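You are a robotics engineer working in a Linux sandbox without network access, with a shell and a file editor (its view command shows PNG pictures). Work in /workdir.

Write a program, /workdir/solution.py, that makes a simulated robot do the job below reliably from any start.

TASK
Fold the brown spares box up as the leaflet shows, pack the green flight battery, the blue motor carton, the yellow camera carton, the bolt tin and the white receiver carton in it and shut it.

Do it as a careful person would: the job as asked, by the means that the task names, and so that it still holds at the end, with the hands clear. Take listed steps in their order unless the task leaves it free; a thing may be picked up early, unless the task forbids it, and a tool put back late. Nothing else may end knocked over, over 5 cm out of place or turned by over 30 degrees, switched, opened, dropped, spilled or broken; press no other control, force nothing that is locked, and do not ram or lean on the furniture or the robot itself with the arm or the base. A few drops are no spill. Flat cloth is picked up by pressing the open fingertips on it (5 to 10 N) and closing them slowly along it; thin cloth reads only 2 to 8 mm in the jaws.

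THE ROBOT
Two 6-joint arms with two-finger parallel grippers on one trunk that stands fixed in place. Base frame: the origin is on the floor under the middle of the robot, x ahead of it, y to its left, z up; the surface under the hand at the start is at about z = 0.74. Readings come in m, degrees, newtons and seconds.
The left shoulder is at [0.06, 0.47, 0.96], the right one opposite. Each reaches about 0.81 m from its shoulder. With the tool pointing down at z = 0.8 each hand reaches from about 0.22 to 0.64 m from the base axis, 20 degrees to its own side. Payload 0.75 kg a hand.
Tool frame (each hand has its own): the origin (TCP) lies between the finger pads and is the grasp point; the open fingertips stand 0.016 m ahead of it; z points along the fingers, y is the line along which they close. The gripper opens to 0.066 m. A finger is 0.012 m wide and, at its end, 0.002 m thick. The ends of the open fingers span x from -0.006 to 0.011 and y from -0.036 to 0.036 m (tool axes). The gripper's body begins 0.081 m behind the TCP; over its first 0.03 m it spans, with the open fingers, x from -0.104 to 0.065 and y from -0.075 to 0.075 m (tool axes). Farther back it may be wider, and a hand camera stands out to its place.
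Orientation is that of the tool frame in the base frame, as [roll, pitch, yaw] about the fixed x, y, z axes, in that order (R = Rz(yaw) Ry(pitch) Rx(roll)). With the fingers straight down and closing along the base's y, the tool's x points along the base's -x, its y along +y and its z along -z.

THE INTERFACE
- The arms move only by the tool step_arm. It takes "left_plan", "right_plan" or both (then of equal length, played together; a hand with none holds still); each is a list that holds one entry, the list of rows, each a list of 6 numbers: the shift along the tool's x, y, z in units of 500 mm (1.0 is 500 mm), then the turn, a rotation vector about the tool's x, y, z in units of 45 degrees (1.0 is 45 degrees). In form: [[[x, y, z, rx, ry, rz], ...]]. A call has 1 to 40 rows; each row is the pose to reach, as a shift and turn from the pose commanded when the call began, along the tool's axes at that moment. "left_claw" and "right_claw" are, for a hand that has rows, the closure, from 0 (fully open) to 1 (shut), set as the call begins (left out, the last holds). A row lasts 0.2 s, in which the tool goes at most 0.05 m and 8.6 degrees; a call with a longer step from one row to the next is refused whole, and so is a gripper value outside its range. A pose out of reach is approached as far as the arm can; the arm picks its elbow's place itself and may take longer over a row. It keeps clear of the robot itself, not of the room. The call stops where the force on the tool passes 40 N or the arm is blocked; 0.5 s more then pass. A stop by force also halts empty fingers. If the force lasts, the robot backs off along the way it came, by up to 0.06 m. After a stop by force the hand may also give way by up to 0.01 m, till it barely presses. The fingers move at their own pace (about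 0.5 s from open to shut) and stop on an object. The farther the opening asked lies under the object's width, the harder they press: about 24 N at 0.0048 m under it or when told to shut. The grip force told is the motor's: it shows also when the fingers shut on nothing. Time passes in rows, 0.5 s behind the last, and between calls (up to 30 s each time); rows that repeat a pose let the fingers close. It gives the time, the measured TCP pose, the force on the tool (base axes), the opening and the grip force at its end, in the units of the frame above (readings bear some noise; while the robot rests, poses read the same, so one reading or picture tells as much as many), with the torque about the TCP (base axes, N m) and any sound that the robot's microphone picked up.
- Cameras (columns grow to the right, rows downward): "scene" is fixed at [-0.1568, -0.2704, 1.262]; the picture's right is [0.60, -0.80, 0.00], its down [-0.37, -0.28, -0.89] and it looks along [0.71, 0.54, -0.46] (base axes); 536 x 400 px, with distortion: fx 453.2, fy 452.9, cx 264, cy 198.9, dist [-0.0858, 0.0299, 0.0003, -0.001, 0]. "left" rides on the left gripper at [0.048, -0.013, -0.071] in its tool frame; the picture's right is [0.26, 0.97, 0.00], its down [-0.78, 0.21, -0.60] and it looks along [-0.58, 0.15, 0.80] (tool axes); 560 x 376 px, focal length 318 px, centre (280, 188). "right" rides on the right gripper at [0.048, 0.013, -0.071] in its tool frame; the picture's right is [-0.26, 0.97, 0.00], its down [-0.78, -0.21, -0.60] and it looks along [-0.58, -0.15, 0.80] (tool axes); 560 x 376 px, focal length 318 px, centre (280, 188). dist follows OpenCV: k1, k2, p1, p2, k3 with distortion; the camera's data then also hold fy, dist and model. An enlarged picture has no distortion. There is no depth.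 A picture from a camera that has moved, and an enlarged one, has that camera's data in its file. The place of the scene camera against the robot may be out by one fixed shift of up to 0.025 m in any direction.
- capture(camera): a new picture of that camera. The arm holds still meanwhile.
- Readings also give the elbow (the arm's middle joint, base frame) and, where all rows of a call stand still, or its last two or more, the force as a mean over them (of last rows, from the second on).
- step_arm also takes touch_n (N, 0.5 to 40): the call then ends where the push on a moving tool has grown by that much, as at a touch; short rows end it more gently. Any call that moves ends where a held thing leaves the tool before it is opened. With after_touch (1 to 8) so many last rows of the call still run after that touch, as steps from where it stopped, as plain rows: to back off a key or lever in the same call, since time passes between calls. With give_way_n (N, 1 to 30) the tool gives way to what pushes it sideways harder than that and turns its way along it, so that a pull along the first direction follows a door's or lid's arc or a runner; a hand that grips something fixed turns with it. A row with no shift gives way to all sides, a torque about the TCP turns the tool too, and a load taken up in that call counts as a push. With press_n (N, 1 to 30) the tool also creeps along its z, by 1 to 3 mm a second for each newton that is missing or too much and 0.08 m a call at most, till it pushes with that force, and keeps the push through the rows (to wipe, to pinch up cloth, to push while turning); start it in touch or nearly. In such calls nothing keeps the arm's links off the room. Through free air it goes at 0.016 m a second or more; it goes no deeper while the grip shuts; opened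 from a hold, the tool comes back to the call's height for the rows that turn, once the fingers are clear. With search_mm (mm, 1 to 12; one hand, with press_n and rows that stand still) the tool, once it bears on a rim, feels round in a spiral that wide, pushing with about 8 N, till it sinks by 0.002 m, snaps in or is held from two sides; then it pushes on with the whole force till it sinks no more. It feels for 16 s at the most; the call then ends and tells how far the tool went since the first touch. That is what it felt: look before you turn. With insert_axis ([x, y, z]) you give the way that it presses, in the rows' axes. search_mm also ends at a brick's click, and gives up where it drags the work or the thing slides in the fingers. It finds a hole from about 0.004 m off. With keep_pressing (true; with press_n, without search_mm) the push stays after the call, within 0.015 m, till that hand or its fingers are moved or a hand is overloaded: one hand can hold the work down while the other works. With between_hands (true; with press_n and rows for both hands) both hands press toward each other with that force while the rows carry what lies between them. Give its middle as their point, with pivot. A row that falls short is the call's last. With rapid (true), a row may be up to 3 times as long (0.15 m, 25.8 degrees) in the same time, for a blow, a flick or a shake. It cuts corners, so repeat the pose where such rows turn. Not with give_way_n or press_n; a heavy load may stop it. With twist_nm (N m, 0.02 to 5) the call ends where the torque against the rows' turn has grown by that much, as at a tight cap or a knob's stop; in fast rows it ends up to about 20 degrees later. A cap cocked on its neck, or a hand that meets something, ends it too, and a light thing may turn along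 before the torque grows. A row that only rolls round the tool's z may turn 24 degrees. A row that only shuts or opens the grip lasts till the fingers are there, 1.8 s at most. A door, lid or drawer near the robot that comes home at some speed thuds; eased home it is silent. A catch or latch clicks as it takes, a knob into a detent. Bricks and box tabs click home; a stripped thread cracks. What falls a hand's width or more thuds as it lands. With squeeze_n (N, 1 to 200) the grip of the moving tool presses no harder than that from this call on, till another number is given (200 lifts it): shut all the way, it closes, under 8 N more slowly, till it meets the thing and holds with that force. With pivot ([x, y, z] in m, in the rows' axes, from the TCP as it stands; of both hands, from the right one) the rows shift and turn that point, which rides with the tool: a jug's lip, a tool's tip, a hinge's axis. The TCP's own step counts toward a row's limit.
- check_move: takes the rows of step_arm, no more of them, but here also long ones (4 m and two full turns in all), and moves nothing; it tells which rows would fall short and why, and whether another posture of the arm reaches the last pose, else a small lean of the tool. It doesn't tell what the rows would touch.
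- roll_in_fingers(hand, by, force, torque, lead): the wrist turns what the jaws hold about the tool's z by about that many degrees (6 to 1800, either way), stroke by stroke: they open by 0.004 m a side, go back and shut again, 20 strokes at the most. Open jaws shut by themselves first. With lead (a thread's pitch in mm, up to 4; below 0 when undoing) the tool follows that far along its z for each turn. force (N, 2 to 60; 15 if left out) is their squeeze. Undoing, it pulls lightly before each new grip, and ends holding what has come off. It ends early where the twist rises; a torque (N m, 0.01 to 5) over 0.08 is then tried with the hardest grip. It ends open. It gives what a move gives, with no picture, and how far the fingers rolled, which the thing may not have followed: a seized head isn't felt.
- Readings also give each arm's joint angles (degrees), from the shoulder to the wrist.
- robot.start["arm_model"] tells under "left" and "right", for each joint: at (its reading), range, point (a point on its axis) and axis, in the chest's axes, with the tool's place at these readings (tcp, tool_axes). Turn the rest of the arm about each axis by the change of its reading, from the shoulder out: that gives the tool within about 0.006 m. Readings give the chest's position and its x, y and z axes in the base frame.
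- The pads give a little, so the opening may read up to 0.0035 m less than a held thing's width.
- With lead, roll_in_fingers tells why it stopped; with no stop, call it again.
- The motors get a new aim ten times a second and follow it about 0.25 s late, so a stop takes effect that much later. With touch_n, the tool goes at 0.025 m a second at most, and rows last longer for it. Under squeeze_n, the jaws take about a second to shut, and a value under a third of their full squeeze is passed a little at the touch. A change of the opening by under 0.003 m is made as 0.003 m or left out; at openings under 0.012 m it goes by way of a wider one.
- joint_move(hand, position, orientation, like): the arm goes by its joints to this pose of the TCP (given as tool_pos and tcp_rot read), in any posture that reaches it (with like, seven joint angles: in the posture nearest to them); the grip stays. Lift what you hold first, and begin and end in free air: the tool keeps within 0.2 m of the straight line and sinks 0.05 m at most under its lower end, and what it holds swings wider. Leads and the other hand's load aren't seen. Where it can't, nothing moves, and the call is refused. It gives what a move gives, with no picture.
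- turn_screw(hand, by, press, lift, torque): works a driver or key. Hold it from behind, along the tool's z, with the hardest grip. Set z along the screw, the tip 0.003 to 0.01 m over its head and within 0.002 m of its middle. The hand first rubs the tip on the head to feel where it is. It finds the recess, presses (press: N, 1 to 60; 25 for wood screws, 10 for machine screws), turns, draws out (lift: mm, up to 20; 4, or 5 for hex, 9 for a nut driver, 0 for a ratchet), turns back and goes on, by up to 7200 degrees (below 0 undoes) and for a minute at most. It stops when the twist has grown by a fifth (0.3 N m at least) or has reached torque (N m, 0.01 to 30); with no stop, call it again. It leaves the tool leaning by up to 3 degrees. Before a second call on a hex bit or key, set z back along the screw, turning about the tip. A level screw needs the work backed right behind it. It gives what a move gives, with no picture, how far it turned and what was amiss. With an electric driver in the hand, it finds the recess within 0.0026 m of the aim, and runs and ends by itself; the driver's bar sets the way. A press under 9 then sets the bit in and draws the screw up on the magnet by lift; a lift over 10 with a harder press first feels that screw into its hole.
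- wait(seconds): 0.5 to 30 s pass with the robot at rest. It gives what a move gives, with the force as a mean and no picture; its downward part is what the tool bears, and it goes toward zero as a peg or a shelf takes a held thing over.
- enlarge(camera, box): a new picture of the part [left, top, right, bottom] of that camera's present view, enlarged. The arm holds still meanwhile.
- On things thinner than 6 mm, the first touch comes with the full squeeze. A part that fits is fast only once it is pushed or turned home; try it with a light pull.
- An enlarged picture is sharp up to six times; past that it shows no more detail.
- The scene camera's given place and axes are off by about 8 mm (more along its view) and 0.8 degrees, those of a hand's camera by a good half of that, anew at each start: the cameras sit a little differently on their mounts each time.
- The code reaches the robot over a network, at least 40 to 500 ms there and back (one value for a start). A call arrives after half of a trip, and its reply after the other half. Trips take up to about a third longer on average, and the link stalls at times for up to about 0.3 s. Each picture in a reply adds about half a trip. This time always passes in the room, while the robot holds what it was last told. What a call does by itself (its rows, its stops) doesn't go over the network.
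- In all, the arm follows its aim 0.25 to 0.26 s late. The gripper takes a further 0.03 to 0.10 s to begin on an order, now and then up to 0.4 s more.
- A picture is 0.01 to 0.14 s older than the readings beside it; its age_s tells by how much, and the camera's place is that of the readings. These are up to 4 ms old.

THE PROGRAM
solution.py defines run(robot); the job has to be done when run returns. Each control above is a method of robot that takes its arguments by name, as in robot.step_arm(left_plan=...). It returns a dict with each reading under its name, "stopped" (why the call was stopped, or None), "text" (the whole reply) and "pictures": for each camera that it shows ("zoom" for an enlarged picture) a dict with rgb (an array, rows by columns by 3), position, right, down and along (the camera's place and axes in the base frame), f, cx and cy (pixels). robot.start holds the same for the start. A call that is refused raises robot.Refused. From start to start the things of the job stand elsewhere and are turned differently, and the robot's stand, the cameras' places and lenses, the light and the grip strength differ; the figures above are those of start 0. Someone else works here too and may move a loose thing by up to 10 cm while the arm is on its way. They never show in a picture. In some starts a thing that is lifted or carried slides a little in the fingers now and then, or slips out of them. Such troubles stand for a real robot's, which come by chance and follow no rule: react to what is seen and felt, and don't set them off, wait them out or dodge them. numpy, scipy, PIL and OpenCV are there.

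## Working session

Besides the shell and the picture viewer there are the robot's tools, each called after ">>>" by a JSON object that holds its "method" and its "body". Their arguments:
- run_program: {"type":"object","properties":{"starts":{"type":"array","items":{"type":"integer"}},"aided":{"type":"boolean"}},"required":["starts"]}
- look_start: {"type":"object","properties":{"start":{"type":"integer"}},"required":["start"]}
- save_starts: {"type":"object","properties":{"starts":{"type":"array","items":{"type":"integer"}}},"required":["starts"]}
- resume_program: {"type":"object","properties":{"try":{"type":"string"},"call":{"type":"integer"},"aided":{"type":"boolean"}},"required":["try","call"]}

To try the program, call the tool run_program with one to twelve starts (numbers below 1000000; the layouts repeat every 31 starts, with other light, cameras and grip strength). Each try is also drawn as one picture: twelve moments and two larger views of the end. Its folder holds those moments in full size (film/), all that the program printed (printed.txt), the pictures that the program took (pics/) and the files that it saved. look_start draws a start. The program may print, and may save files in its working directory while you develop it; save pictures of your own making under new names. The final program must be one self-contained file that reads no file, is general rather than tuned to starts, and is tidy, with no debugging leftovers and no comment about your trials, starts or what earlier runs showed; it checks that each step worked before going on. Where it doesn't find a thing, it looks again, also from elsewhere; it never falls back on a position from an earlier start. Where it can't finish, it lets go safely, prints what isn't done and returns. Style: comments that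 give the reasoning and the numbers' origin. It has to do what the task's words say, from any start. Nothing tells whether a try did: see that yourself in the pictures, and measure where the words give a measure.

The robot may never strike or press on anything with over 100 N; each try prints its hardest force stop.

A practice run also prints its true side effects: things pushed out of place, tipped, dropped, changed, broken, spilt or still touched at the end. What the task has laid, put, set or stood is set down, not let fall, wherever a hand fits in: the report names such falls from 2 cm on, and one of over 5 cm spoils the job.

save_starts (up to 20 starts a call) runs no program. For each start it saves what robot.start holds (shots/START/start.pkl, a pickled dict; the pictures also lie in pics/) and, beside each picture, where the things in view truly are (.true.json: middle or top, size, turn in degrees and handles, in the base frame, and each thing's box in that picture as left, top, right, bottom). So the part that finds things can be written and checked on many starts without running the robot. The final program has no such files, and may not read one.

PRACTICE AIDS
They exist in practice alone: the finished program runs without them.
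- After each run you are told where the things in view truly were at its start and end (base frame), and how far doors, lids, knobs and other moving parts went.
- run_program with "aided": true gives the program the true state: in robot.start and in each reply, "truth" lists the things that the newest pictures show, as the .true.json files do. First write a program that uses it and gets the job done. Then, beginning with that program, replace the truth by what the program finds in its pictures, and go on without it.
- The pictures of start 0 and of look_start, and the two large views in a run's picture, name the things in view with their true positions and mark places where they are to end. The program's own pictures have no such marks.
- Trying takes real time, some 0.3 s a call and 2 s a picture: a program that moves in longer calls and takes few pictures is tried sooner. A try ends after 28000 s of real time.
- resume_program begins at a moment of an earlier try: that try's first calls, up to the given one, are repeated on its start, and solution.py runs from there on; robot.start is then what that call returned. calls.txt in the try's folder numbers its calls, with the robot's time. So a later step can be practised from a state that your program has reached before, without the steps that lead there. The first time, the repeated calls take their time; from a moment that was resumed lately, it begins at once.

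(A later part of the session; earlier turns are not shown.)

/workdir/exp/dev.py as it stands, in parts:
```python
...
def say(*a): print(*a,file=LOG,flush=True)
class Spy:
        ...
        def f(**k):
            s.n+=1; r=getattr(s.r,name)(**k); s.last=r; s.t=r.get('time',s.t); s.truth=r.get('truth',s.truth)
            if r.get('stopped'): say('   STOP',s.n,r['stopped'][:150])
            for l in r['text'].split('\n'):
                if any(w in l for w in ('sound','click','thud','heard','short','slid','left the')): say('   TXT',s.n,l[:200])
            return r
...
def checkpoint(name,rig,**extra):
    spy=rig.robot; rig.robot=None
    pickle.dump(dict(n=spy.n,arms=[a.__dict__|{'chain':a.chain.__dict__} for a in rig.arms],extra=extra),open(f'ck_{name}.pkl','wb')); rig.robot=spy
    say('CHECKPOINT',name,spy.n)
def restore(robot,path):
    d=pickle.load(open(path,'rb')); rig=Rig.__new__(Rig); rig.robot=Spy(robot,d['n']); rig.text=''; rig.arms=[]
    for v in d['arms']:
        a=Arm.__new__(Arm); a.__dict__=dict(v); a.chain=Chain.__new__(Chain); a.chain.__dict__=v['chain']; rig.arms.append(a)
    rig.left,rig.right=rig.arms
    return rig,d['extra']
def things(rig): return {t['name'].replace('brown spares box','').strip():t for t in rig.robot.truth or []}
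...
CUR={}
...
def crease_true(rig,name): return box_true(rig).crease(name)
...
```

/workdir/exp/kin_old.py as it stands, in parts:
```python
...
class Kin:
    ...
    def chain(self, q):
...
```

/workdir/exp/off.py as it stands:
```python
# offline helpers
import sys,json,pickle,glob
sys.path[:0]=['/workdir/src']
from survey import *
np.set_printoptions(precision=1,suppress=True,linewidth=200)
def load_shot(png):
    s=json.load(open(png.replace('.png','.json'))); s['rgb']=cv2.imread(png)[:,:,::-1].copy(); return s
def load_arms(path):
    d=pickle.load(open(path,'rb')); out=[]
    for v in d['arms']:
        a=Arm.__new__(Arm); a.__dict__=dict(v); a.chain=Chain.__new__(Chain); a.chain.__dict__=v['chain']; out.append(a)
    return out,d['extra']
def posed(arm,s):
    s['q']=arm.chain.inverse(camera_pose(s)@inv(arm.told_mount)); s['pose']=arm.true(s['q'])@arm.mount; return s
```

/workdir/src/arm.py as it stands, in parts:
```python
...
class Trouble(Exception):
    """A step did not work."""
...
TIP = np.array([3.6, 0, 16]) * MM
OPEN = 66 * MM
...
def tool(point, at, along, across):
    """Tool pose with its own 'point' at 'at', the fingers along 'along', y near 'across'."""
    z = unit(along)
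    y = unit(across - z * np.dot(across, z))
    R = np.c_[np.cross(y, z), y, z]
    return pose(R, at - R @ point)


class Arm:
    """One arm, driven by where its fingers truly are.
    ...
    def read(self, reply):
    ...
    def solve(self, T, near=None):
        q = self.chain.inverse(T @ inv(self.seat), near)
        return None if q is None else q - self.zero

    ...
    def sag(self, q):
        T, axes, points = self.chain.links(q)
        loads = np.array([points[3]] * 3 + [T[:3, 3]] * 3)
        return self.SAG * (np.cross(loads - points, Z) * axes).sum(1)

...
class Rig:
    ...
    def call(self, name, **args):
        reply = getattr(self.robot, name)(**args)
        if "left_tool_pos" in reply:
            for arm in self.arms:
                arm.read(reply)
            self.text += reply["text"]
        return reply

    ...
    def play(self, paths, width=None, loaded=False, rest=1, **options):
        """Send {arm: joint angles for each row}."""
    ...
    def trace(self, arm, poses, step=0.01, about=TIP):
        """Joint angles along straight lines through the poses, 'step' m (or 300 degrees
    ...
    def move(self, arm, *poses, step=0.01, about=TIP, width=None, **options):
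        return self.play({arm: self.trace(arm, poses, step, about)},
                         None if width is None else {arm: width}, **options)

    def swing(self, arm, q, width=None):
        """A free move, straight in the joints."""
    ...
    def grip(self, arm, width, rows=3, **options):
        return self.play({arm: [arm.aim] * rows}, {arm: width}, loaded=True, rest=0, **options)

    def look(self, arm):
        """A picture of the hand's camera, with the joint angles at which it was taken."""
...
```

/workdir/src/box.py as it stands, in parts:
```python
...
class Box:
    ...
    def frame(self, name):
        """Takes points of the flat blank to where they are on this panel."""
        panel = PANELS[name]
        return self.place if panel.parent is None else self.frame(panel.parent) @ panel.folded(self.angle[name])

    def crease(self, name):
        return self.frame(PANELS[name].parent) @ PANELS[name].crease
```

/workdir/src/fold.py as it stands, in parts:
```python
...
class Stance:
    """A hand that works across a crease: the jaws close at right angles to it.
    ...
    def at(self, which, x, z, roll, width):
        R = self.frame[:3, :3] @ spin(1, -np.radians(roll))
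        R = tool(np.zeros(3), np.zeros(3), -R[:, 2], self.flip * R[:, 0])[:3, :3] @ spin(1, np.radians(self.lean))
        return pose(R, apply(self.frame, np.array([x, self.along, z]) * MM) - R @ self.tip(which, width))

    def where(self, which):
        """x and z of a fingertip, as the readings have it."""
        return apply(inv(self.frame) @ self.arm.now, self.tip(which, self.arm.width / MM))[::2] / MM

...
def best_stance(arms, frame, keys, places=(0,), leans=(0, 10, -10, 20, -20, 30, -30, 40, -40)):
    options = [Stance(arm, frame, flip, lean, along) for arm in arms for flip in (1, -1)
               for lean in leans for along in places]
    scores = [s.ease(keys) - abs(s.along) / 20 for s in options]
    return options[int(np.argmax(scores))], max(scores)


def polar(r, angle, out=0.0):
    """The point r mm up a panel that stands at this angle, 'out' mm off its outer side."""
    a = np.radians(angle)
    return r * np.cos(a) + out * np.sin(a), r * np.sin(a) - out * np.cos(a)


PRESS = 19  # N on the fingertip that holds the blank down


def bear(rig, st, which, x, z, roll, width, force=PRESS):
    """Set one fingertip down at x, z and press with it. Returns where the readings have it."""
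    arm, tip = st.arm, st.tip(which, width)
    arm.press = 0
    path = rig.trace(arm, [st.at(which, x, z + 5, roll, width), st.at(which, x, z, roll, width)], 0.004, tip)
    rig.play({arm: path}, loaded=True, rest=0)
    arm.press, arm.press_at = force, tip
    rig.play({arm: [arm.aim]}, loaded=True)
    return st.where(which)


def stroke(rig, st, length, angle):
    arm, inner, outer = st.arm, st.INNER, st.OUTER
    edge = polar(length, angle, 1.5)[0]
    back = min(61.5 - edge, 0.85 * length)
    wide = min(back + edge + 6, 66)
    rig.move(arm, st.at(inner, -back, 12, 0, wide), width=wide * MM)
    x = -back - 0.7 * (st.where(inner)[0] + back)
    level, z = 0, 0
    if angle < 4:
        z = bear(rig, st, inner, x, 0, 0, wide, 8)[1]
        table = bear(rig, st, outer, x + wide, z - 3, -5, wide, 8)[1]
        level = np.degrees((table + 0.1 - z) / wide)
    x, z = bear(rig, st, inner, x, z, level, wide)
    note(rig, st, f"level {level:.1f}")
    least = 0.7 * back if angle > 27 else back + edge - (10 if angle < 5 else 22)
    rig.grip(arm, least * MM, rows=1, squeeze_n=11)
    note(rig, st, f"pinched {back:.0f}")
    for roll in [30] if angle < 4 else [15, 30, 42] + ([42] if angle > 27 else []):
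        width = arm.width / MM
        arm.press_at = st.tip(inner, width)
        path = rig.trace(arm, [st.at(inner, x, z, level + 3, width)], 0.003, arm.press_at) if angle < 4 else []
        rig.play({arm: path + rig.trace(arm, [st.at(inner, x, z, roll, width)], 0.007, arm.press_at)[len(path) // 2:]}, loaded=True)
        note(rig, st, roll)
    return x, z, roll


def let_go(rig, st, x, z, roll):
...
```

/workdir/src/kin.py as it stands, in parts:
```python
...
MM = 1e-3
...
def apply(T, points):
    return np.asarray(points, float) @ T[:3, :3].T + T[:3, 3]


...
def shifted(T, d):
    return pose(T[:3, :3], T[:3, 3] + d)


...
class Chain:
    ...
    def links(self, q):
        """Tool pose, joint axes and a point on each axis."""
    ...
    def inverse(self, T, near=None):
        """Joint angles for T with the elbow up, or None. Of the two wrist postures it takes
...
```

```bash
cd /workdir && python3 - <<'E'
s=open('src/fold.py').read()
i=s.index('PRESS = 19')
s=s[:i]+'''PRESS = 19  # N on the fingertip that holds the blank down


def bear(rig, st, which, x, z, roll, width, force=PRESS):
    """Set one fingertip down at x, z and press with it. Returns where the readings have it."""
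    arm, tip = st.arm, st.tip(which, width)
    arm.press = 0
    path = rig.trace(arm, [st.at(which, x, z + 4, roll, width), st.at(which, x, z, roll, width)], 0.005, tip)
    rig.play({arm: path}, loaded=True, rest=0)
    arm.press, arm.press_at = force, tip
    rig.play({arm: [arm.aim]}, loaded=True, rest=0)
    return st.where(which)


class Rocker:
    """A hand whose inner fingertip pins the blank beside a crease while the hand rolls about that
    tip and the jaws move. Both jaws move alike, so the hand has to go along with them."""

    def __init__(self, rig, st, back, wide, flat=False):
        self.rig, self.st, self.arm, self.roll = rig, st, st.arm, 0.0
        rig.move(st.arm, st.at(st.INNER, -back, 10, 0, wide), step=0.015, width=wide * MM, squeeze_n=200)
        x, z = -back - 0.7 * (st.where(st.INNER)[0] + back), 0.0
        if flat:  # feel the card and the table, so that the outer tip just grazes the table
            z = bear(rig, st, st.INNER, x, 0, 0, wide, 8)[1]
            table = bear(rig, st, st.OUTER, x + wide, z - 3, -5, wide, 8)[1]
            self.roll = np.degrees((table + 0.1 - z) / wide)
        self.x, self.z = bear(rig, st, st.INNER, x, z, self.roll, wide)
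        note(rig, st, f"down {self.roll:.1f}")

    @property
    def width(self):
        return self.arm.width / MM

    def to(self, roll, width, shut=0.0, squeeze=7, pace=3.5, press=PRESS):
        """Roll while the jaws go to 'width'; they are told to shut by 'shut' mm more. Under 8 N
        they close 2.8 mm in a row, and they open faster than the arm can follow."""
        st, arm, q = self.st, self.arm, self.arm.aim
        n = int(max(abs(roll - self.roll) / pace, (self.width - width) / 2.8)) + 1
        path = []
        for k in range(1, n + 1):
            w = width if width > self.width else self.width + (width - self.width) * k / n
            q = arm.solve(st.at(st.INNER, self.x, self.z, self.roll + (roll - self.roll) * k / n, w), q)
            if q is None:
                raise Trouble(f"the {arm.side} hand cannot roll there")
            path.append(q)
        arm.press, arm.press_at, self.roll = press, st.tip(st.INNER, width), roll
        self.rig.play({arm: path}, {arm: (width - shut) * MM}, loaded=True, rest=0, squeeze_n=squeeze)
        note(self.rig, st, f"{roll:.0f}/{width:.0f}")

    def leave(self):
        """Open in steps while the hand rolls back: a rolled hand that opens at once rams its lower
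        fingertip into the table. The blank stays pinned until the panel has sprung back."""
        while self.width < 62 or self.roll > 12:
            width = min(self.width + 8 / max(np.sin(np.radians(self.roll)), 0.3), 66)
            self.to(self.roll * min(0.9, (66 - width) / 30), width, squeeze=200, pace=8, press=10)
        self.arm.press = 0
        self.rig.move(self.arm, self.st.at(self.st.INNER, self.x, 14, 0, 66), step=0.015, rest=0)
        note(self.rig, self.st, "left")


def carried(length, angle, back, up):
    """Roll and opening at which the panel stands at this angle, if its edge sticks to the outer
    finger 'up' mm above the tip."""
    x, z = np.add(polar(length, angle, 1.5), (back, -1.5))
    width = np.sqrt(x * x + z * z - up * up)
    return np.degrees(np.arctan2(z, x) - np.arctan2(up, width)), width


def peel(rig, st, length):
    """Raise a flat panel: the outer fingertip grips its 3 mm cut edge and carries it round."""
    back = 8
    hand = Rocker(rig, st, back, min(back + length + 7, 66), flat=True)
    level = hand.roll
    hand.to(level, back + length, 8, 9)
    for more in (1, 2, 4):
        hand.to(level + more, hand.width, 8, 9, pace=1)
    for roll in (12, 27, 42):
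        hand.to(roll, hand.width - roll / 15, 8, 9, pace=2.5)
    hand.leave()


def bend(rig, st, length, angle, most):
    """Take a panel that stands off the table on to 'most' degrees. A low one is first carried by
    its edge, since it slides on the finger only when 50 degrees steeper than the hand's roll.
    Then the outer tip pushes it round the crease."""
    edge, height = polar(length, angle, 1.5)
    back = min(61.5 - edge, length + 4)
    hand = Rocker(rig, st, back, 66)
    if angle < 55:
        hand.to(0, back + edge, 6, 9)
        for goal in np.linspace(angle, 90, 3)[1:]:
            roll, width = carried(length, goal, back, height - 1.5)
            if roll < 47:
                hand.to(roll, width, 5, 9)
    r = 0.62 * back
    for a in np.linspace(90, most, 2 + int((most - 90) / 30)):
        u, v = np.add(polar(r, a, 1.5), (back, -1.5))
        roll, width = np.degrees(np.arctan2(v, u)), np.hypot(u, v)
        while hand.width > width + 14:
            before = hand.width
            hand.to(hand.roll + (roll - hand.roll) * 12 / (before - width), before - 12)
            if hand.width > before - 4:
                break
        hand.to(roll, max(width, hand.width - 14))
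    hand.leave()


def note(*a):
    pass
'''
open('src/fold.py','w').write(s)
E
cat > exp/e18.py <<'E'
from dev import *
KEYS=[(-1,-10,0,0,66),(-1,-10,0,42,50),(-1,-10,70,0,66)]
def crease_it(rig,name,length,goal,most,leans=(0,)):
    CUR['name']=name; rig.call('capture',camera='scene')
    st,e=best_stance([rig.left],crease_true(rig,name),KEYS,leans=leans); say('==',name,st.flip,st.lean,e); L=st.arm
    rig.swing(L,L.solve(st.at(-1,-10,90,0,66)),width=OPEN); rig.look(L)
    for i in range(4):
        st.frame=crease_true(rig,name); a=things(rig)[name]['now']; say('--',a)
        if a>goal: break
        try:
            if a<5: peel(rig,st,length)
            else: bend(rig,st,length,a,most if a>62 else min(most,135))
        except Stopped:
            note(rig,st,'stopped'); rig.grip(L,OPEN,rows=1,squeeze_n=200); rig.move(L,shifted(L.now,Z*.03))
        rig.look(L)
    rig.move(L,st.at(-1,-10,90,0,66))
def run(robot):
    rig,x=restore(robot,'/workdir/runs/026_start6/ck_cal.pkl'); CUR['corr']=x['corr']; rig.scene=x['scene']
    crease_it(rig,'right lid wing',43,86,175); checkpoint('w',rig,**x)
E
./b exp/e18.py
```

```text
(no output)
```

>>> {"method": "resume_program", "body": {"try": "026_start6", "call": 33, "aided": true}}

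```text
start 6: the program ran to its end; ended at 177 s after 66 calls; force stops 2, the hardest at 45 N; side effects: none; picture: runs/028_start6/film.png
truly, at the start (base frame, m): brown spares box middle [0.454, 0.377, 0.741], turned 167.0 degrees; green flight battery middle [0.484, -0.095, 0.76], turned -89.0 degrees; brown spares box inside top [0.454, 0.375, 0.743], turned 167.0 degrees; blue motor carton middle [0.354, -0.08, 0.759], turned -88.0 degrees; yellow camera carton middle [0.419, -0.132, 0.759], turned -97.0 degrees; bolt tin middle [0.544, -0.144, 0.756], turned -92.0 degrees; white receiver carton middle [0.59, -0.081, 0.756], turned -98.0 degrees; picking board middle [0.469, -0.107, 0.743], turned -92.0 degrees; brown spares box back wall middle [0.428, 0.263, 0.741], turned to -0.0 degrees (shut 90.0, open 0.0); video goggles middle [0.414, -0.29, 0.766], turned -90.0 degrees; brown spares box lid flap middle [0.378, 0.049, 0.741], turned to 0.0 degrees (shut 90.0, open 0.0); brown spares box lid middle [0.402, 0.154, 0.741], turned to 0.0 degrees (shut 90.0, open 0.0); brown spares box right back ear middle [0.309, 0.291, 0.741], turned to 0.0 degrees (shut 90.0, open 0.0); brown spares box left back ear middle [0.547, 0.236, 0.741], turned to 0.0 degrees (shut 90.0, open 0.0); brown spares box right lid wing middle [0.293, 0.176, 0.741], turned to 0.0 degrees (shut 90.0, open 0.0); brown spares box left lid wing middle [0.511, 0.125, 0.741], turned to 0.0 degrees (shut 90.0, open 0.0)
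truly, at the end (base frame, m): brown spares box middle [0.487, 0.371, 0.742], turned 170.0 degrees; green flight battery middle [0.484, -0.095, 0.76], turned -89.0 degrees; brown spares box inside top [0.487, 0.369, 0.743], turned 170.0 degrees; blue motor carton middle [0.354, -0.08, 0.759], turned -88.0 degrees; yellow camera carton middle [0.419, -0.132, 0.759], turned -97.0 degrees; bolt tin middle [0.544, -0.144, 0.756], turned -92.0 degrees; white receiver carton middle [0.59, -0.081, 0.756], turned -98.0 degrees; brown spares box right lid wing middle [0.344, 0.159, 0.757], turned to 49.3 degrees (shut 90.0, open 0.0); brown spares box right back ear middle [0.347, 0.276, 0.742], turned to 0.0 degrees (shut 90.0, open 0.0); brown spares box lid middle [0.448, 0.145, 0.741], turned to 0.0 degrees (shut 90.0, open 0.0); brown spares box lid flap middle [0.43, 0.039, 0.742], turned to 0.4 degrees (shut 90.0, open 0.0); brown spares box back wall middle [0.467, 0.255, 0.742], turned to -0.0 degrees (shut 90.0, open 0.0); brown spares box right side middle [0.367, 0.391, 0.742], turned to 0.9 degrees (shut 90.0, open 0.0); brown spares box left lid wing middle [0.558, 0.122, 0.742], turned to 0.4 degrees (shut 90.0, open 0.0); brown spares box left back ear middle [0.588, 0.235, 0.742], turned to 0.1 degrees (shut 90.0, open 0.0); picking board middle [0.469, -0.107, 0.743], turned -92.0 degrees
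truly, parts that move: brown spares box back wall turns from 90 (shut) to 0 (open) degrees: -0 at the start, -0.4 to -0 on the way, -0 at the end; brown spares box lid flap turns from 90 (shut) to 0 (open) degrees: 0 at the start, 0 to 0.4 on the way, 0.4 at the end; brown spares box lid turns from 90 (shut) to 0 (open) degrees: 0 at the start, 0 to 0.3 on the way, 0 at the end; brown spares box right back ear turns from 90 (shut) to 0 (open) degrees: 0 at the start, 0 to 0 on the way, 0 at the end; brown spares box left back ear turns from 90 (shut) to 0 (open) degrees: 0 at the start, -0.1 to 0.1 on the way, 0.1 at the end; brown spares box right lid wing turns from 90 (shut) to 0 (open) degrees: 0 at the start, 0 to 97.3 on the way, 49.3 at the end; brown spares box left lid wing turns from 90 (shut) to 0 (open) degrees: 0 at the start, 0 to 0.4 on the way, 0.4 at the end; brown spares box front wall turns from 90 (shut) to 0 (open) degrees: -0 at the start, -0 to -0 on the way, -0 at the end
```

```bash
cd /workdir && W=130 ./l
```

```text
runs/028_start6
== right lid wing 1 0 15.938720777548975
-- 0.0
43 100s down -2.5: a=0.1 in=[-7.8 1.3] out=[50.6 -1.2] w=58.5 g=1.2 F=[-1. 18.] mv=-2
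44 102s -2/51: a=0.6 in=[-7.7 1. ] out=[42.9 -0.8] w=50.7 g=8.7 F=[ 7. 19.] mv=-0
45 103s -1/51: a=1.4 in=[-7.5 0.9] out=[42.8 -0.3] w=50.3 g=8.3 F=[ 6. 20.] mv=-0
46 104s -0/50: a=2.5 in=[-7.6 1.3] out=[42.7 0.9] w=50.3 g=7.9 F=[ 6. 20.] mv=-0
47 105s 2/50: a=5.1 in=[-7.5 1.1] out=[42.8 2.6] w=50.3 g=7.8 F=[ 6. 18.] mv=-0
48 107s 12/50: a=17.3 in=[-7.8 1.5] out=[40.6 11.8] w=49.5 g=7.8 F=[11. 23.] mv=-0
49 110s 27/48: a=35.0 in=[-8.2 2. ] out=[34.6 23.7] w=48.0 g=7.8 F=[17. 27.] mv=-0
50 112s 42/45: a=52.3 in=[-8.3 2.3] out=[26.1 32.9] w=46.0 g=8.6 F=[22. 31.] mv=-1
 STOP 51 stopped in row 2 (left hand): the force on the tool passed its limit at 45 N (the readings are from after the stop); the 
51 113s stopped: a=21.8 in=[-5.1 6.1] out=[30.3 38. ] w=47.6 g=0.0 F=[10. 2.] mv=-3
-- 21.8
57 120s down 0.0: a=0.7 in=[-22.2 1.8] out=[42.5 1.1] w=64.7 g=0.1 F=[-10. 18.] mv=2
58 122s 0/62: a=0.1 in=[-18.4 1.3] out=[42.1 1.5] w=60.5 g=8.4 F=[11. 17.] mv=2
59 124s 22/56: a=16.2 in=[-18.8 2. ] out=[26.1 20.2] w=48.4 g=0.0 F=[14. 18.] mv=1
60 126s 45/45: a=16.2 in=[-19.3 2.5] out=[ 7. 27.5] w=36.3 g=0.1 F=[18. 20.] mv=-2
61 128s 27/25: a=16.2 in=[-18.9 2.2] out=[ 3.5 13.2] w=25.0 g=0.1 F=[-6. 9.] mv=-3
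62 129s 33/21: a=16.2 in=[-18.9 2.2] out=[-3.9 11.3] w=17.5 g=0.0 F=[17. 22.] mv=-3
63 130s 34/16: a=16.2 in=[-19. 2.1] out=[-9.2 8.5] w=11.7 g=0.1 F=[19. 22.] mv=-3
64 132s 31/26: a=16.2 in=[-18.9 2.7] out=[ 3.2 15.4] w=25.4 g=0.0 F=[-12. -0.] mv=-7
65 133s 26/41: a=16.2 in=[-18.9 2.9] out=[18.6 20.2] w=41.3 g=0.0 F=[-13. -1.] mv=-9
66 134s 5/60: a=7.4 in=[-16.8 2.2] out=[42.6 7.6] w=59.7 g=0.0 F=[-10. -3.] mv=-6
67 135s 0/66: a=10.6 in=[-16.7 1.9] out=[49.2 2.1] w=65.9 g=0.0 F=[-10. -2.] mv=-5
68 136s left: a=10.6 in=[-18.4 16.1] out=[47.5 15.3] w=65.9 g=0.0 F=[-3. -7.] mv=-5
-- 10.6
72 139s down 0.0: a=10.6 in=[-19.8 1.2] out=[46.1 0.4] w=65.9 g=0.0 F=[-12. 17.] mv=0
73 140s 0/62: a=11.7 in=[-19.8 1.3] out=[42.2 1.2] w=62.0 g=8.1 F=[ 9. 16.] mv=1
74 142s 28/56: a=52.7 in=[-20.5 1.9] out=[29.1 27.5] w=55.8 g=9.2 F=[17. 22.] mv=1
75 144s 27/44: a=52.3 in=[-20.1 1.7] out=[29.6 27.1] w=55.8 g=7.5 F=[20. 25.] mv=-4
76 146s 27/42: a=51.4 in=[-20.1 1.7] out=[29.8 26.6] w=55.8 g=7.8 F=[19. 26.] mv=-5
77 147s 28/44: a=52.7 in=[-19.4 1.9] out=[28.9 27.4] w=54.6 g=6.0 F=[20. 26.] mv=-6
78 149s 32/41: a=57.5 in=[-19.1 2.1] out=[26.6 29.8] w=53.4 g=6.3 F=[21. 27.] mv=-7
79 151s 33/41: a=57.8 in=[-19. 2.1] out=[26.6 29.9] w=53.4 g=5.9 F=[20. 26.] mv=-8
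80 153s 34/39: a=60.1 in=[-19.1 2.2] out=[25. 30.8] w=52.6 g=5.5 F=[22. 27.] mv=-8
 STOP 81 stopped in row 2 (left hand): the force on the tool passed its limit at 42 N (the readings are from after the stop); the 
81 154s stopped: a=31.1 in=[-19.8 3.9] out=[35.6 39.5] w=65.9 g=0.1 F=[12. 3.] mv=-12
-- 31.1
87 161s down 0.0: a=28.0 in=[-21.9 1.5] out=[44. 1.2] w=65.9 g=0.6 F=[-11. 16.] mv=-2
88 162s 0/62: a=28.7 in=[-22. 1.6] out=[36.5 2. ] w=58.5 g=6.3 F=[ 8. 15.] mv=1
89 164s 18/55: a=57.1 in=[-22.3 1.9] out=[27.8 17.9] w=52.6 g=4.1 F=[14. 19.] mv=1
90 166s 35/45: a=88.3 in=[-22.6 2.7] out=[11.4 26. ] w=41.3 g=4.2 F=[19. 23.] mv=-1
91 167s 28/29: a=88.8 in=[-13.3 2.7] out=[13. 15.6] w=29.3 g=2.2 F=[-9. 7.] mv=-17
92 169s 33/23: a=86.5 in=[-1. 2.2] out=[18.9 14.5] w=23.4 g=1.3 F=[12. 20.] mv=-28
93 170s 35/18: a=97.3 in=[-1. 2.] out=[13.4 11.4] w=17.2 g=0.0 F=[15. 22.] mv=-28
94 171s 31/31: a=71.0 in=[-0.6 3.1] out=[26.3 18.9] w=31.2 g=0.9 F=[-16. -2.] mv=-29
95 172s 20/47: a=49.3 in=[-1.2 2.7] out=[42.4 18.4] w=46.4 g=0.0 F=[-13. -1.] mv=-27
96 174s 0/66: a=49.3 in=[-0.6 2. ] out=[65.3 2.4] w=65.9 g=0.1 F=[-10. -2.] mv=-24
97 174s left: a=49.3 in=[-2.1 16.8] out=[63.8 16.2] w=65.9 g=0.1 F=[-3. -8.] mv=-24
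CHECKPOINT w 99
```

```bash
cd /workdir && cat > exp/e19.py <<'E'
from dev import *
def note(*a): pass
def run(robot):
    rig,x=restore(robot,'/workdir/runs/026_start6/ck_cal.pkl'); CUR['corr']=x['corr']; rig.scene=x['scene']
    L,R=rig.arms; rig.call('capture',camera='scene'); D=[]
    def rec(tag):
        qc=L.chain.inverse(L.command,L.q); r=rig.robot.last
        D.append(dict(tag=tag,qc=qc,q=L.q.copy(),aim=L.aim.copy(),slack=L.slack.copy(),F=L.force,T=np.array(r['left_wrist_torque']),press=L.press,at=L.press_at,sag=L.sag(L.q)))
    for p in ([.27,.47,.9],[.42,.47,.85],[.58,.47,.82]):
        q=L.solve(tool(TIP,np.array(p),-Z,Y)); rig.swing(L,q)
        for s in (1,-1,1,-1):
            d=np.radians(2)*s; rig.play({L:[q+d*k for k in (0,.25,.5,.75,1)]},rest=0); rec(f'air{p[0]} {s}')
    st=Stance(L,crease_true(rig,'right lid wing'),1,0)
    rig.swing(L,L.solve(st.at(-1,-80,60,0,30)),width=.03)
    F0=Arm.FRICTION.copy()
    for press,sc in ((19,.5),(19,0),(10,.5),(26,.3)):
        rig.move(L,st.at(-1,-80,10,0,30))
        xx,z=bear(rig,st,-1,-80,0,5,30,press); L.FRICTION=F0*[1,sc,1,1,1,1]
        try:
          for roll in (15,25,35,25,15):
            rig.move(L,st.at(-1,xx,z,roll,30),about=L.press_at,step=.007,loaded=True,rest=0); rec(f'p{press} s{sc} r{roll} {st.where(-1)-[xx,z]}')
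        except Stopped: pass
        L.FRICTION=F0; L.press=0
    pickle.dump(D,open('d.pkl','wb'))
    for d in D:
        T,axes,pts=L.chain.links(d['q']); J=np.c_[np.cross(axes,T[:3,3]-pts),axes]
        tau=-J@np.r_[d['F'],d['T']]
        s=f"{d['tag']} dq={np.round(np.degrees(d['qc']-d['q']-d['sag'])[[0,1,2,4]],2).tolist()} tau={np.round(tau[[0,1,2,4]],2).tolist()} F={d['F']} sl={d['slack'][[0,1,2,4]]}"
        if d['press']:
            tip=apply(T,d['at']); M=d['T']-np.cross(tip-T[:3,3],d['F']); s+=f" M={np.round(M@st.frame[:3,1],2)}"
        say(s)
E
./b exp/e19.py
```

```text
(no output)
```

>>> {"method": "resume_program", "body": {"try": "026_start6", "call": 33, "aided": true}}

```text
start 6: the program ran to its end; ended at 161 s after 49 calls; force stops 0; side effects: spares box lid is still touched; picture: runs/029_start6/film.png
truly, at the start (base frame, m): brown spares box middle [0.454, 0.377, 0.741], turned 167.0 degrees; green flight battery middle [0.484, -0.095, 0.76], turned -89.0 degrees; brown spares box inside top [0.454, 0.375, 0.743], turned 167.0 degrees; blue motor carton middle [0.354, -0.08, 0.759], turned -88.0 degrees; yellow camera carton middle [0.419, -0.132, 0.759], turned -97.0 degrees; bolt tin middle [0.544, -0.144, 0.756], turned -92.0 degrees; white receiver carton middle [0.59, -0.081, 0.756], turned -98.0 degrees; picking board middle [0.469, -0.107, 0.743], turned -92.0 degrees; brown spares box back wall middle [0.428, 0.263, 0.741], turned to -0.0 degrees (shut 90.0, open 0.0); video goggles middle [0.414, -0.29, 0.766], turned -90.0 degrees; brown spares box lid flap middle [0.378, 0.049, 0.741], turned to 0.0 degrees (shut 90.0, open 0.0); brown spares box lid middle [0.402, 0.154, 0.741], turned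 to 0.0 degrees (shut 90.0, open 0.0); brown spares box right back ear middle [0.309, 0.291, 0.741], turned to 0.0 degrees (shut 90.0, open 0.0); brown spares box left back ear middle [0.547, 0.236, 0.741], turned to 0.0 degrees (shut 90.0, open 0.0); brown spares box right lid wing middle [0.293, 0.176, 0.741], turned to 0.0 degrees (shut 90.0, open 0.0); brown spares box left lid wing middle [0.511, 0.125, 0.741], turned to 0.0 degrees (shut 90.0, open 0.0)
truly, at the end (base frame, m): brown spares box middle [0.455, 0.377, 0.742], turned 167.0 degrees; green flight battery middle [0.484, -0.095, 0.76], turned -89.0 degrees; brown spares box inside top [0.454, 0.375, 0.743], turned 167.0 degrees; blue motor carton middle [0.354, -0.08, 0.759], turned -88.0 degrees; yellow camera carton middle [0.419, -0.132, 0.759], turned -97.0 degrees; bolt tin middle [0.544, -0.144, 0.756], turned -92.0 degrees; white receiver carton middle [0.59, -0.081, 0.756], turned -98.0 degrees; brown spares box lid middle [0.403, 0.153, 0.741], turned to 0.0 degrees (shut 90.0, open 0.0); brown spares box right lid wing middle [0.293, 0.175, 0.741], turned to 0.1 degrees (shut 90.0, open 0.0); brown spares box lid flap middle [0.379, 0.048, 0.741], turned to 0.1 degrees (shut 90.0, open 0.0); brown spares box back wall middle [0.428, 0.262, 0.741], turned to -0.0 degrees (shut 90.0, open 0.0); brown spares box left lid wing middle [0.512, 0.125, 0.741], turned to 0.1 degrees (shut 90.0, open 0.0); brown spares box right back ear middle [0.31, 0.29, 0.742], turned to 0.0 degrees (shut 90.0, open 0.0); brown spares box left back ear middle [0.547, 0.235, 0.742], turned to -0.0 degrees (shut 90.0, open 0.0); brown spares box right side middle [0.336, 0.404, 0.742], turned to 0.0 degrees (shut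 90.0, open 0.0); picking board middle [0.469, -0.107, 0.743], turned -92.0 degrees
truly, parts that move: brown spares box back wall turns from 90 (shut) to 0 (open) degrees: -0 at the start, -0 to -0 on the way, -0 at the end; brown spares box lid flap turns from 90 (shut) to 0 (open) degrees: 0 at the start, 0 to 0.1 on the way, 0.1 at the end; brown spares box lid turns from 90 (shut) to 0 (open) degrees: 0 at the start, 0 to 0 on the way, 0 at the end; brown spares box right back ear turns from 90 (shut) to 0 (open) degrees: 0 at the start, 0 to 0 on the way, 0 at the end; brown spares box left back ear turns from 90 (shut) to 0 (open) degrees: 0 at the start, 0 to 0 on the way, -0 at the end; brown spares box right lid wing turns from 90 (shut) to 0 (open) degrees: 0 at the start, 0 to 0.1 on the way, 0.1 at the end; brown spares box left lid wing turns from 90 (shut) to 0 (open) degrees: 0 at the start, 0 to 0.1 on the way, 0.1 at the end; brown spares box front wall turns from 90 (shut) to 0 (open) degrees: -0 at the start, -0 to -0 on the way, -0 at the end
```

```bash
cd /workdir && W=170 ./l
```

```text
runs/029_start6
air0.27 1 dq=[0.12, 0.63, 0.74, 0.25] tau=[0.35, 0.98, 1.22, 0.28] F=[0.4 2. 3.6] sl=[1. 1. 1. 1.]
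air0.27 -1 dq=[-0.14, -0.79, -0.31, -0.19] tau=[-0.13, -1.46, -1.25, -0.08] F=[ 1.8 -0.7 -5.1] sl=[-1. -1. -1. -1.]
air0.27 1 dq=[0.14, 0.82, 0.48, 0.32] tau=[0.29, 1.16, 2.12, 0.85] F=[2.8 1.1 3.3] sl=[1. 1. 1. 1.]
air0.27 -1 dq=[-0.12, -0.7, -0.19, -0.3] tau=[-0.04, -1.43, -1.39, -0.25] F=[ 1.1 -0.1 -4.7] sl=[-1. -1. -1. -1.]
air0.42 1 dq=[0.2, 0.97, 0.34, 0.48] tau=[0.2, 1.35, 1.33, 0.49] F=[1.2 0.4 2.7] sl=[1. 1. 1. 1.]
air0.42 -1 dq=[-0.1, -1.04, -0.3, -0.45] tau=[-0.15, -2.47, -1.63, -0.3] F=[ 0.8 -0.4 -5.7] sl=[-1. -1. -1. -1.]
air0.42 1 dq=[0.18, 1.12, 0.21, 0.57] tau=[0.08, 1.89, 2.07, 0.67] F=[2.5 0.1 4. ] sl=[1. 1. 1. 1.]
air0.42 -1 dq=[-0.08, -1.02, -0.49, -0.09] tau=[0.02, -2.78, -2.22, -0.57] F=[-0.4 -0.1 -6.2] sl=[-1. -1. -1. -1.]
air0.58 1 dq=[0.23, 1.27, 0.28, 0.53] tau=[0.28, 2.28, 1.83, 0.67] F=[2.1 0.5 3.3] sl=[1. 1. 1. 1.]
air0.58 -1 dq=[-0.07, -1.62, 0.23, -0.6] tau=[0.17, -2.33, -0.27, 0.57] F=[ 5.1 0.4 -4.5] sl=[-1. -1. -1. -1.]
air0.58 1 dq=[0.2, 1.33, 0.32, 0.43] tau=[0.34, 1.86, 1.49, 0.55] F=[1.7 0.6 2.7] sl=[1. 1. 1. 1.]
air0.58 -1 dq=[-0.13, -1.24, -0.55, -0.11] tau=[0.65, -3.46, -2.24, -0.58] F=[-0.6 1.1 -5.6] sl=[-1. -1. -1. -1.]
p19 s0.5 r15 [-0.1 0.4] dq=[-0.26, 3.0, -0.33, 0.76] tau=[-1.04, 6.28, 0.6, -1.92] F=[-7.6 4.5 16.6] sl=[-1. 1. -1. 1.] M=0.46
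p19 s0.5 r25 [-0.2 0.5] dq=[-0.36, 2.99, -0.28, -0.09] tau=[-1.31, 6.45, -0.5, -3.38] F=[-10.9 7.1 18.8] sl=[-1. 1. -1. 1.] M=0.53
p19 s0.5 r35 [-0.4 0.7] dq=[-0.37, 2.78, 0.07, -1.1] tau=[-0.73, 6.43, -1.62, -5.06] F=[-14. 12. 21.2] sl=[-1. 1. -1. 1.] M=0.55
p19 s0.5 r25 [-0.3 0.6] dq=[0.1, 1.57, 1.14, -1.05] tau=[0.44, 9.42, 7.2, 1.16] F=[10.1 -8.5 15.4] sl=[ 1. -1. 1. -1.] M=-0.52
p19 s0.5 r15 [-0.3 0.3] dq=[0.16, 1.52, 1.22, -0.4] tau=[0.5, 8.52, 7.86, 2.21] F=[10.9 -9.3 12.7] sl=[ 1. -1. 1. -1.] M=-0.41
p19 s0 r15 [-0.2 0.5] dq=[-0.36, 2.4, -0.19, 0.58] tau=[-1.1, 4.16, -0.56, -1.94] F=[-8. 5. 12.3] sl=[-1. 1. -1. 1.] M=0.46
p19 s0 r25 [-0.2 0.8] dq=[-0.41, 2.43, -0.19, -0.19] tau=[-1.23, 4.3, -2.05, -3.67] F=[-12.5 8.9 15.3] sl=[-1. 1. -1. 1.] M=0.47
p19 s0 r35 [-0.6 0.9] dq=[-0.38, 2.35, -0.06, -0.99] tau=[-1.74, 3.68, -3.5, -5.27] F=[-18. 12.8 16.8] sl=[-1. 1. -1. 1.] M=0.61
p19 s0 r25 [-0.6 0.7] dq=[0.13, 2.0, 1.35, -1.24] tau=[0.11, 10.57, 7.55, 0.85] F=[ 9.4 -8.7 18.1] sl=[ 1. -1. 1. -1.] M=-0.53
p19 s0 r15 [-0.4 0.4] dq=[0.09, 2.04, 1.31, -0.46] tau=[0.27, 10.36, 8.45, 1.86] F=[10.1 -9. 17.1] sl=[ 1. -1. 1. -1.] M=-0.43
p10 s0.5 r15 [0.1 0.6] dq=[-0.34, 1.9, -0.39, 0.47] tau=[-0.97, 1.74, -2.71, -2.53] F=[-10.5 7.8 8.6] sl=[-1. 1. -1. 1.] M=0.53
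p10 s0.5 r25 [-0.1 0.8] dq=[-0.32, 1.93, -0.39, 0.06] tau=[-1.08, 1.65, -3.21, -3.31] F=[-12.5 9.3 9.6] sl=[-1. 1. -1. 1.] M=0.51
p10 s0.5 r35 [-0.9 1.1] dq=[-0.27, 1.99, -0.43, -0.22] tau=[-1.48, 1.37, -4.09, -4.54] F=[-16.7 12.2 11.3] sl=[-1. 1. -1. 1.] M=0.55
p10 s0.5 r25 [-0.4 1. ] dq=[0.07, 0.51, 1.05, -0.89] tau=[1.07, 6.35, 6.32, 1.94] F=[12.1 -8.7 8.1] sl=[ 1. -1. 1. -1.] M=-0.58
p10 s0.5 r15 [-0.4 0.6] dq=[0.22, 0.44, 1.13, -0.61] tau=[0.58, 6.11, 6.7, 2.33] F=[10.9 -9.3 7.6] sl=[ 1. -1. 1. -1.] M=-0.45
p26 s0.3 r15 [0. 0.3] dq=[-0.34, 3.45, 0.08, 0.46] tau=[-1.34, 7.84, 0.78, -2.48] F=[-9.2 5.4 20.9] sl=[-1. 1. -1. 1.] M=0.45
p26 s0.3 r25 [-0. 0.5] dq=[-0.39, 3.72, -0.39, -0.1] tau=[-1.38, 8.29, -0.58, -4.32] F=[-13.3 9.2 24.2] sl=[-1. 1. -1. 1.] M=0.54
p26 s0.3 r35 [-0.4 0.7] dq=[-0.36, 3.73, -0.44, -0.99] tau=[-1.59, 8.3, -1.98, -6.43] F=[-18.2 13.8 27.2] sl=[-1. 1. -1. 1.] M=0.6
p26 s0.3 r25 [-0.4 0.6] dq=[0.05, 2.86, 0.84, -0.78] tau=[0.63, 12.13, 7.5, 0.08] F=[ 8. -5.8 22.7] sl=[ 1. -1. 1. -1.] M=-0.51
p26 s0.3 r15 [-0. 0.2] dq=[0.08, 2.45, 1.56, -0.68] tau=[0.45, 11.3, 8.79, 1.73] F=[10. -8.6 19.3] sl=[ 1. -1. 1. -1.] M=-0.43
```

```bash
cd /workdir/exp && cat > /tmp/a.py <<'E'
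import sys; sys.path.insert(0,'/workdir/exp')
from off import *
np.set_printoptions(precision=2)
D=pickle.load(open('/workdir/runs/029_start6/d.pkl','rb')); arms,_=load_arms('/workdir/runs/026_start6/ck_cal.pkl'); L=arms[0]
for d in D:
    T,axes,pts=L.chain.links(d['q']); d['Jv']=np.cross(axes,T[:3,3]-pts); d['Jw']=axes
    d['Jt']=np.cross(axes,apply(T,d['at'])-pts); d['dq']=d['qc']-d['q']-d['sag']; d['lev']=np.linalg.norm((pts[3]-pts[0])[:2])
# A: reading = weighted pinv of all motor torque
def modelA(x,d):
    K=np.exp(x[:6]); w=np.exp(x[6]); lam=np.exp(x[7]); J=np.c_[d['Jv'],d['Jw']*w]
    y=-np.linalg.solve(J.T@J+lam**2*np.eye(6),J.T@(K*d['dq'])); return np.r_[y[:3],y[3:]*w]
def res(x): return np.concatenate([(modelA(x,d)-np.r_[d['F'],d['T']])*[1,1,1,8,8,8] for d in D])
s=least_squares(res,np.r_[np.log([100,200,200,50,50,10]),np.log(.2),np.log(.03)]); print('A',np.exp(s.x),np.sqrt(np.mean(s.fun**2)))
# B: true force + friction part
for mode in ('pinv','full'):
  def parts(x,d):
    K=np.exp(x[:6]); f=x[6:12].copy()
    g=x[12]*d['lev']; A=-d['Jt']
    F=np.zeros(3)
    for _ in range(3):
        ff=f.copy(); ff[1]+=x[13]*abs(g+d['Jt'][1]@F)
        if d['press']: F=np.linalg.lstsq(A/K[:,None],d['dq']-ff*d['slack']/K,rcond=None)[0]
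    tf=ff*d['slack']
    if mode=='pinv': P=-np.linalg.pinv(d['Jv'])@tf
    else:
        J=np.c_[d['Jv'],d['Jw']*np.exp(x[14])]; P=-np.linalg.solve(J.T@J+np.exp(x[15])**2*np.eye(6),J.T@tf)[:3]
    return F,np.r_[np.degrees(d['dq']-(A@F+tf)/K)*8,F+P-d['F']],ff
  x0=np.r_[np.log([100,200,200,50,50,10]),[.3,1,1.7,.2,.4,.05],25,.2,np.log(.5),np.log(.02)]
  s=least_squares(lambda x:np.r_[np.concatenate([parts(x,d)[1] for d in D]),(x-x0)*.02],x0); print(mode,np.exp(s.x[:6]),s.x[6:14],np.exp(s.x[14:]),np.sqrt(np.mean(s.fun**2)))
  for d in D[12:22]: F,r,ff=parts(s.x,d); print('  ',d['tag'][:12],F,r,round(ff[1],2))
E
python3 /tmp/a.py
```

```text
A [185.89 172.64 422.78  22.9  237.32  15.67   0.     0.  ] 2.311132413234902
pinv [305.83 175.89 514.44  75.94 142.38   8.11] [  0.25  -0.18   3.37   0.23   1.21   0.01 200.42   0.05] [0.5  0.02] 2.164927336094702
   p19 s0.5 r15 [ 0.82 -3.19  8.59] [-0.55  0.46 -2.24 -0.75  1.25 -1.39  2.52 -1.74  2.39] 4.46
   p19 s0.5 r25 [-4.12  1.02 11.07] [-0.95  0.13  0.03  0.14  0.25 -0.59  1.43 -0.76  2.33] 4.8
   p19 s0.5 r35 [-10.49   4.88  13.31] [ 0.25 -0.99  4.71  0.62 -1.6   1.15 -1.26 -2.58  1.86] 5.14
   p19 s0.5 r25 [ 0.64 -0.52 20.16] [ 0.36 -0.51  2.35  0.12 -0.89  0.43 -4.22  2.8  -4.73] 4.55
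   p19 s0.5 r15 [ 3.07 -3.4  17.41] [ 1.08 -0.45  1.86 -0.82 -0.71 -0.26 -2.09  0.12 -5.15] 4.25
   p19 s0 r15 [ [-0.12 -2.16  5.31] [-1.37  0.12  0.03  0.1   0.42 -1.    1.94 -1.16  3.61] 4.55
   p19 s0 r25 [ [-5.35  1.75  8.09] [-1.06 -0.19  1.76 -0.01 -0.2  -0.93  1.76 -1.8   3.03] 4.88
   p19 s0 r35 [ [-10.97   4.09  10.27] [ 0.79 -0.97  4.08  0.81 -1.65  1.89  2.24 -4.13  3.36] 5.21
   p19 s0 r25 [ [ 0.41  0.18 23.38] [ 0.37 -0.77  3.64  0.2  -1.32  0.54 -3.78  3.75 -4.06] 4.49
   p19 s0 r15 [ [ 3.56 -1.95 20.88] [-0.5  -0.33  2.06  0.04 -0.56 -0.41 -0.83  1.31 -5.91] 4.18
full [138.6  186.35 364.29  75.55 145.75   9.8 ] [ 0.29  1.19  2.78  0.17  1.04  0.02 71.8   0.08] [1.03 0.15] 1.2281890535247797
   p19 s0.5 r15 [ 1.5  -2.83 11.05] [ 0.3   0.92 -3.62 -0.76  1.88 -0.39 -1.14  0.6  -0.9 ] 3.6
   p19 s0.5 r25 [-2.6   1.   13.67] [-0.14  0.32 -0.94  0.21  0.46  0.08 -2.08  1.44 -0.15] 3.8
   p19 s0.5 r35 [-7.1   4.65 16.08] [ 0.77 -1.52  3.92  0.04 -2.15  1.81 -3.04 -0.62  0.27] 3.99
   p19 s0.5 r25 [-0.69  0.06 19.3 ] [ 0.53 -0.51  1.14 -0.17 -0.84  0.84 -0.63  1.25 -0.69] 3.55
   p19 s0.5 r15 [ 1.95 -2.66 16.68] [ 1.09 -0.3   0.18 -1.23 -0.47  0.38  1.1  -1.09 -0.32] 3.4
   p19 s0 r15 [ [ 0.82 -2.23  7.39] [-0.37  0.36 -1.01  0.27  0.7  -0.34 -1.56  0.85  0.01] 3.76
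   p19 s0 r25 [ [-3.43  1.49 10.39] [-0.12 -0.27  1.05 -0.05 -0.37 -0.38 -1.44  0.25  0.3 ] 3.94
   p19 s0 r35 [ [-7.21  4.04 12.85] [ 1.47 -1.69  3.44 -0.26 -2.36  2.85  0.74 -1.95  1.63] 4.11
   p19 s0 r25 [ [-0.95  0.68 22.6 ] [ 0.39 -0.79  2.24  0.04 -1.31  0.87 -0.3   2.16  0.1 ] 3.44
   p19 s0 r15 [ [ 1.64 -1.48 20.27] [-0.47  0.    0.37  0.42  0.02 -0.36  1.47 -0.14 -0.92] 3.28
```

```bash
cd /workdir && cat > exp/e19.py <<'E'
from dev import *
def note(*a): pass
def run(robot):
    rig,x=restore(robot,'/workdir/runs/026_start6/ck_cal.pkl'); CUR['corr']=x['corr']; rig.scene=x['scene']
    L,R=rig.arms; rig.call('capture',camera='scene'); D=[]
    Arm.STIFFNESS=np.array([140,186,364,76,146,10.])
    def rec(tag):
        qc=L.chain.inverse(L.command,L.q); r=rig.robot.last
        D.append(dict(tag=tag,qc=qc,q=L.q.copy(),aim=L.aim.copy(),slack=L.slack.copy(),F=L.force,T=np.array(r['left_wrist_torque']),press=L.press,at=L.press_at,sag=L.sag(L.q)))
    for name,flip,lean in (('right lid wing',1,0),('left side',-1,20)):
        st,e=best_stance([L],crease_true(rig,name),[(-1,-30,0,r,30) for r in (-5,20,45)]); say(name,st.flip,st.lean,e)
        rig.swing(L,L.solve(st.at(-1,-30,60,0,30)),width=.03)
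        for press in (0,10,22):
            rig.move(L,st.at(-1,-30,10,5,30))
            xx,z=bear(rig,st,-1,-30,0,5,30,press) if press else (-30,10)
            try:
              for roll in (12,25,38,45,38,25,12):
                rig.move(L,st.at(-1,xx,z,roll,30),about=st.tip(-1,30),step=.007,loaded=True,rest=0); rec(f'p{press} r{roll} {st.where(-1)-[xx,z]} F={st.frame[:3,:3].T@L.force}')
            except Stopped: pass
            L.press=0
        rig.move(L,st.at(-1,-30,60,5,30))
    pickle.dump(D,open('d.pkl','wb'))
    for d in D:
        if 'r12' in d['tag'] or 'r38' in d['tag']: say(f"{d['tag']} e={np.round(np.degrees(d['q']-d['aim'])[:5],1).tolist()} {''.join('+' if s>.5 else '-' if s<-.5 else '0' for s in d['slack'])}")
E
./b exp/e19.py
```

```text
(no output)
```

>>> {"method": "resume_program", "body": {"try": "026_start6", "call": 33}}

```text
start 6: the program crashed; ended at 88 s after 1 calls; force stops 0; side effects: none; picture: runs/030_start6/film.png
truly, at the start (base frame, m): brown spares box middle [0.454, 0.377, 0.741], turned 167.0 degrees; green flight battery middle [0.484, -0.095, 0.76], turned -89.0 degrees; brown spares box inside top [0.454, 0.375, 0.743], turned 167.0 degrees; blue motor carton middle [0.354, -0.08, 0.759], turned -88.0 degrees; yellow camera carton middle [0.419, -0.132, 0.759], turned -97.0 degrees; bolt tin middle [0.544, -0.144, 0.756], turned -92.0 degrees; white receiver carton middle [0.59, -0.081, 0.756], turned -98.0 degrees; picking board middle [0.469, -0.107, 0.743], turned -92.0 degrees; brown spares box back wall middle [0.428, 0.263, 0.741], turned to -0.0 degrees (shut 90.0, open 0.0); video goggles middle [0.414, -0.29, 0.766], turned -90.0 degrees; brown spares box lid flap middle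 [0.378, 0.049, 0.741], turned to 0.0 degrees (shut 90.0, open 0.0); brown spares box lid middle [0.402, 0.154, 0.741], turned to 0.0 degrees (shut 90.0, open 0.0); brown spares box right back ear middle [0.309, 0.291, 0.741], turned to 0.0 degrees (shut 90.0, open 0.0); brown spares box left back ear middle [0.547, 0.236, 0.741], turned to 0.0 degrees (shut 90.0, open 0.0); brown spares box right lid wing middle [0.293, 0.176, 0.741], turned to 0.0 degrees (shut 90.0, open 0.0); brown spares box left lid wing middle [0.511, 0.125, 0.741], turned to 0.0 degrees (shut 90.0, open 0.0)
truly, at the end (base frame, m): brown spares box middle [0.454, 0.377, 0.741], turned 167.0 degrees; green flight battery middle [0.484, -0.095, 0.76], turned -89.0 degrees; brown spares box inside top [0.454, 0.375, 0.743], turned 167.0 degrees; blue motor carton middle [0.354, -0.08, 0.759], turned -88.0 degrees; yellow camera carton middle [0.419, -0.132, 0.759], turned -97.0 degrees; bolt tin middle [0.544, -0.144, 0.756], turned -92.0 degrees; white receiver carton middle [0.59, -0.081, 0.756], turned -98.0 degrees; purple antenna middle [0.539, -0.32, 0.773], turned -90.0 degrees; brown spares box front wall middle [0.481, 0.491, 0.741], turned to -0.0 degrees (shut 90.0, open 0.0); black tray middle [0.439, -0.518, 0.757], turned -90.0 degrees; brown spares box wall top middle [0.487, 0.519, 0.741], turned to -0.0 degrees (shut 90.0, open 0.0); video goggles middle [0.414, -0.29, 0.766], turned -90.0 degrees; brown spares box right side middle [0.335, 0.405, 0.741], turned to 0.0 degrees (shut 90.0, open 0.0); brown spares box right front ear middle [0.362, 0.519, 0.741], turned to -0.0 degrees (shut 90.0, open 0.0); brown spares box inner wall middle [0.494, 0.547, 0.741], turned to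 -0.0 degrees (shut 90.0, open 0.0); purple antenna middle [0.539, -0.26, 0.773], turned -90.0 degrees
truly, parts that move: brown spares box back wall turns from 90 (shut) to 0 (open) degrees: -0 at the start, -0 to -0 on the way, -0 at the end; brown spares box lid flap turns from 90 (shut) to 0 (open) degrees: 0 at the start, 0 to 0 on the way, 0 at the end; brown spares box lid turns from 90 (shut) to 0 (open) degrees: 0 at the start, 0 to 0 on the way, 0 at the end; brown spares box right back ear turns from 90 (shut) to 0 (open) degrees: 0 at the start, 0 to 0 on the way, 0 at the end; brown spares box left back ear turns from 90 (shut) to 0 (open) degrees: 0 at the start, 0 to 0 on the way, 0 at the end; brown spares box right lid wing turns from 90 (shut) to 0 (open) degrees: 0 at the start, 0 to 0 on the way, 0 at the end; brown spares box left lid wing turns from 90 (shut) to 0 (open) degrees: 0 at the start, 0 to 0 on the way, 0 at the end; brown spares box front wall turns from 90 (shut) to 0 (open) degrees: -0 at the start, -0 to -0 on the way, -0 at the end
Traceback (most recent call last):
  File "solution.py", line 900, in run
    st,e=best_stance([L],crease_true(rig,name),[(-1,-30,0,r,30) for r in (-5,20,45)]); say(name,st.flip,st.lean,e)
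                         ~~~~~~~~~~~^^^^^^^^^^
  File "solution.py", line 885, in crease_true
    def crease_true(rig,name): return box_true(rig).crease(name)
                                      ~~~~~~~~^^^^^
  File "solution.py", line 875, in box_true
    T=things(rig); ang={k:v['now'] for k,v in T.items() if k in PANELS and 'now' in v}; b=T['']
                                                                                          ~^^^^
KeyError: ''
```

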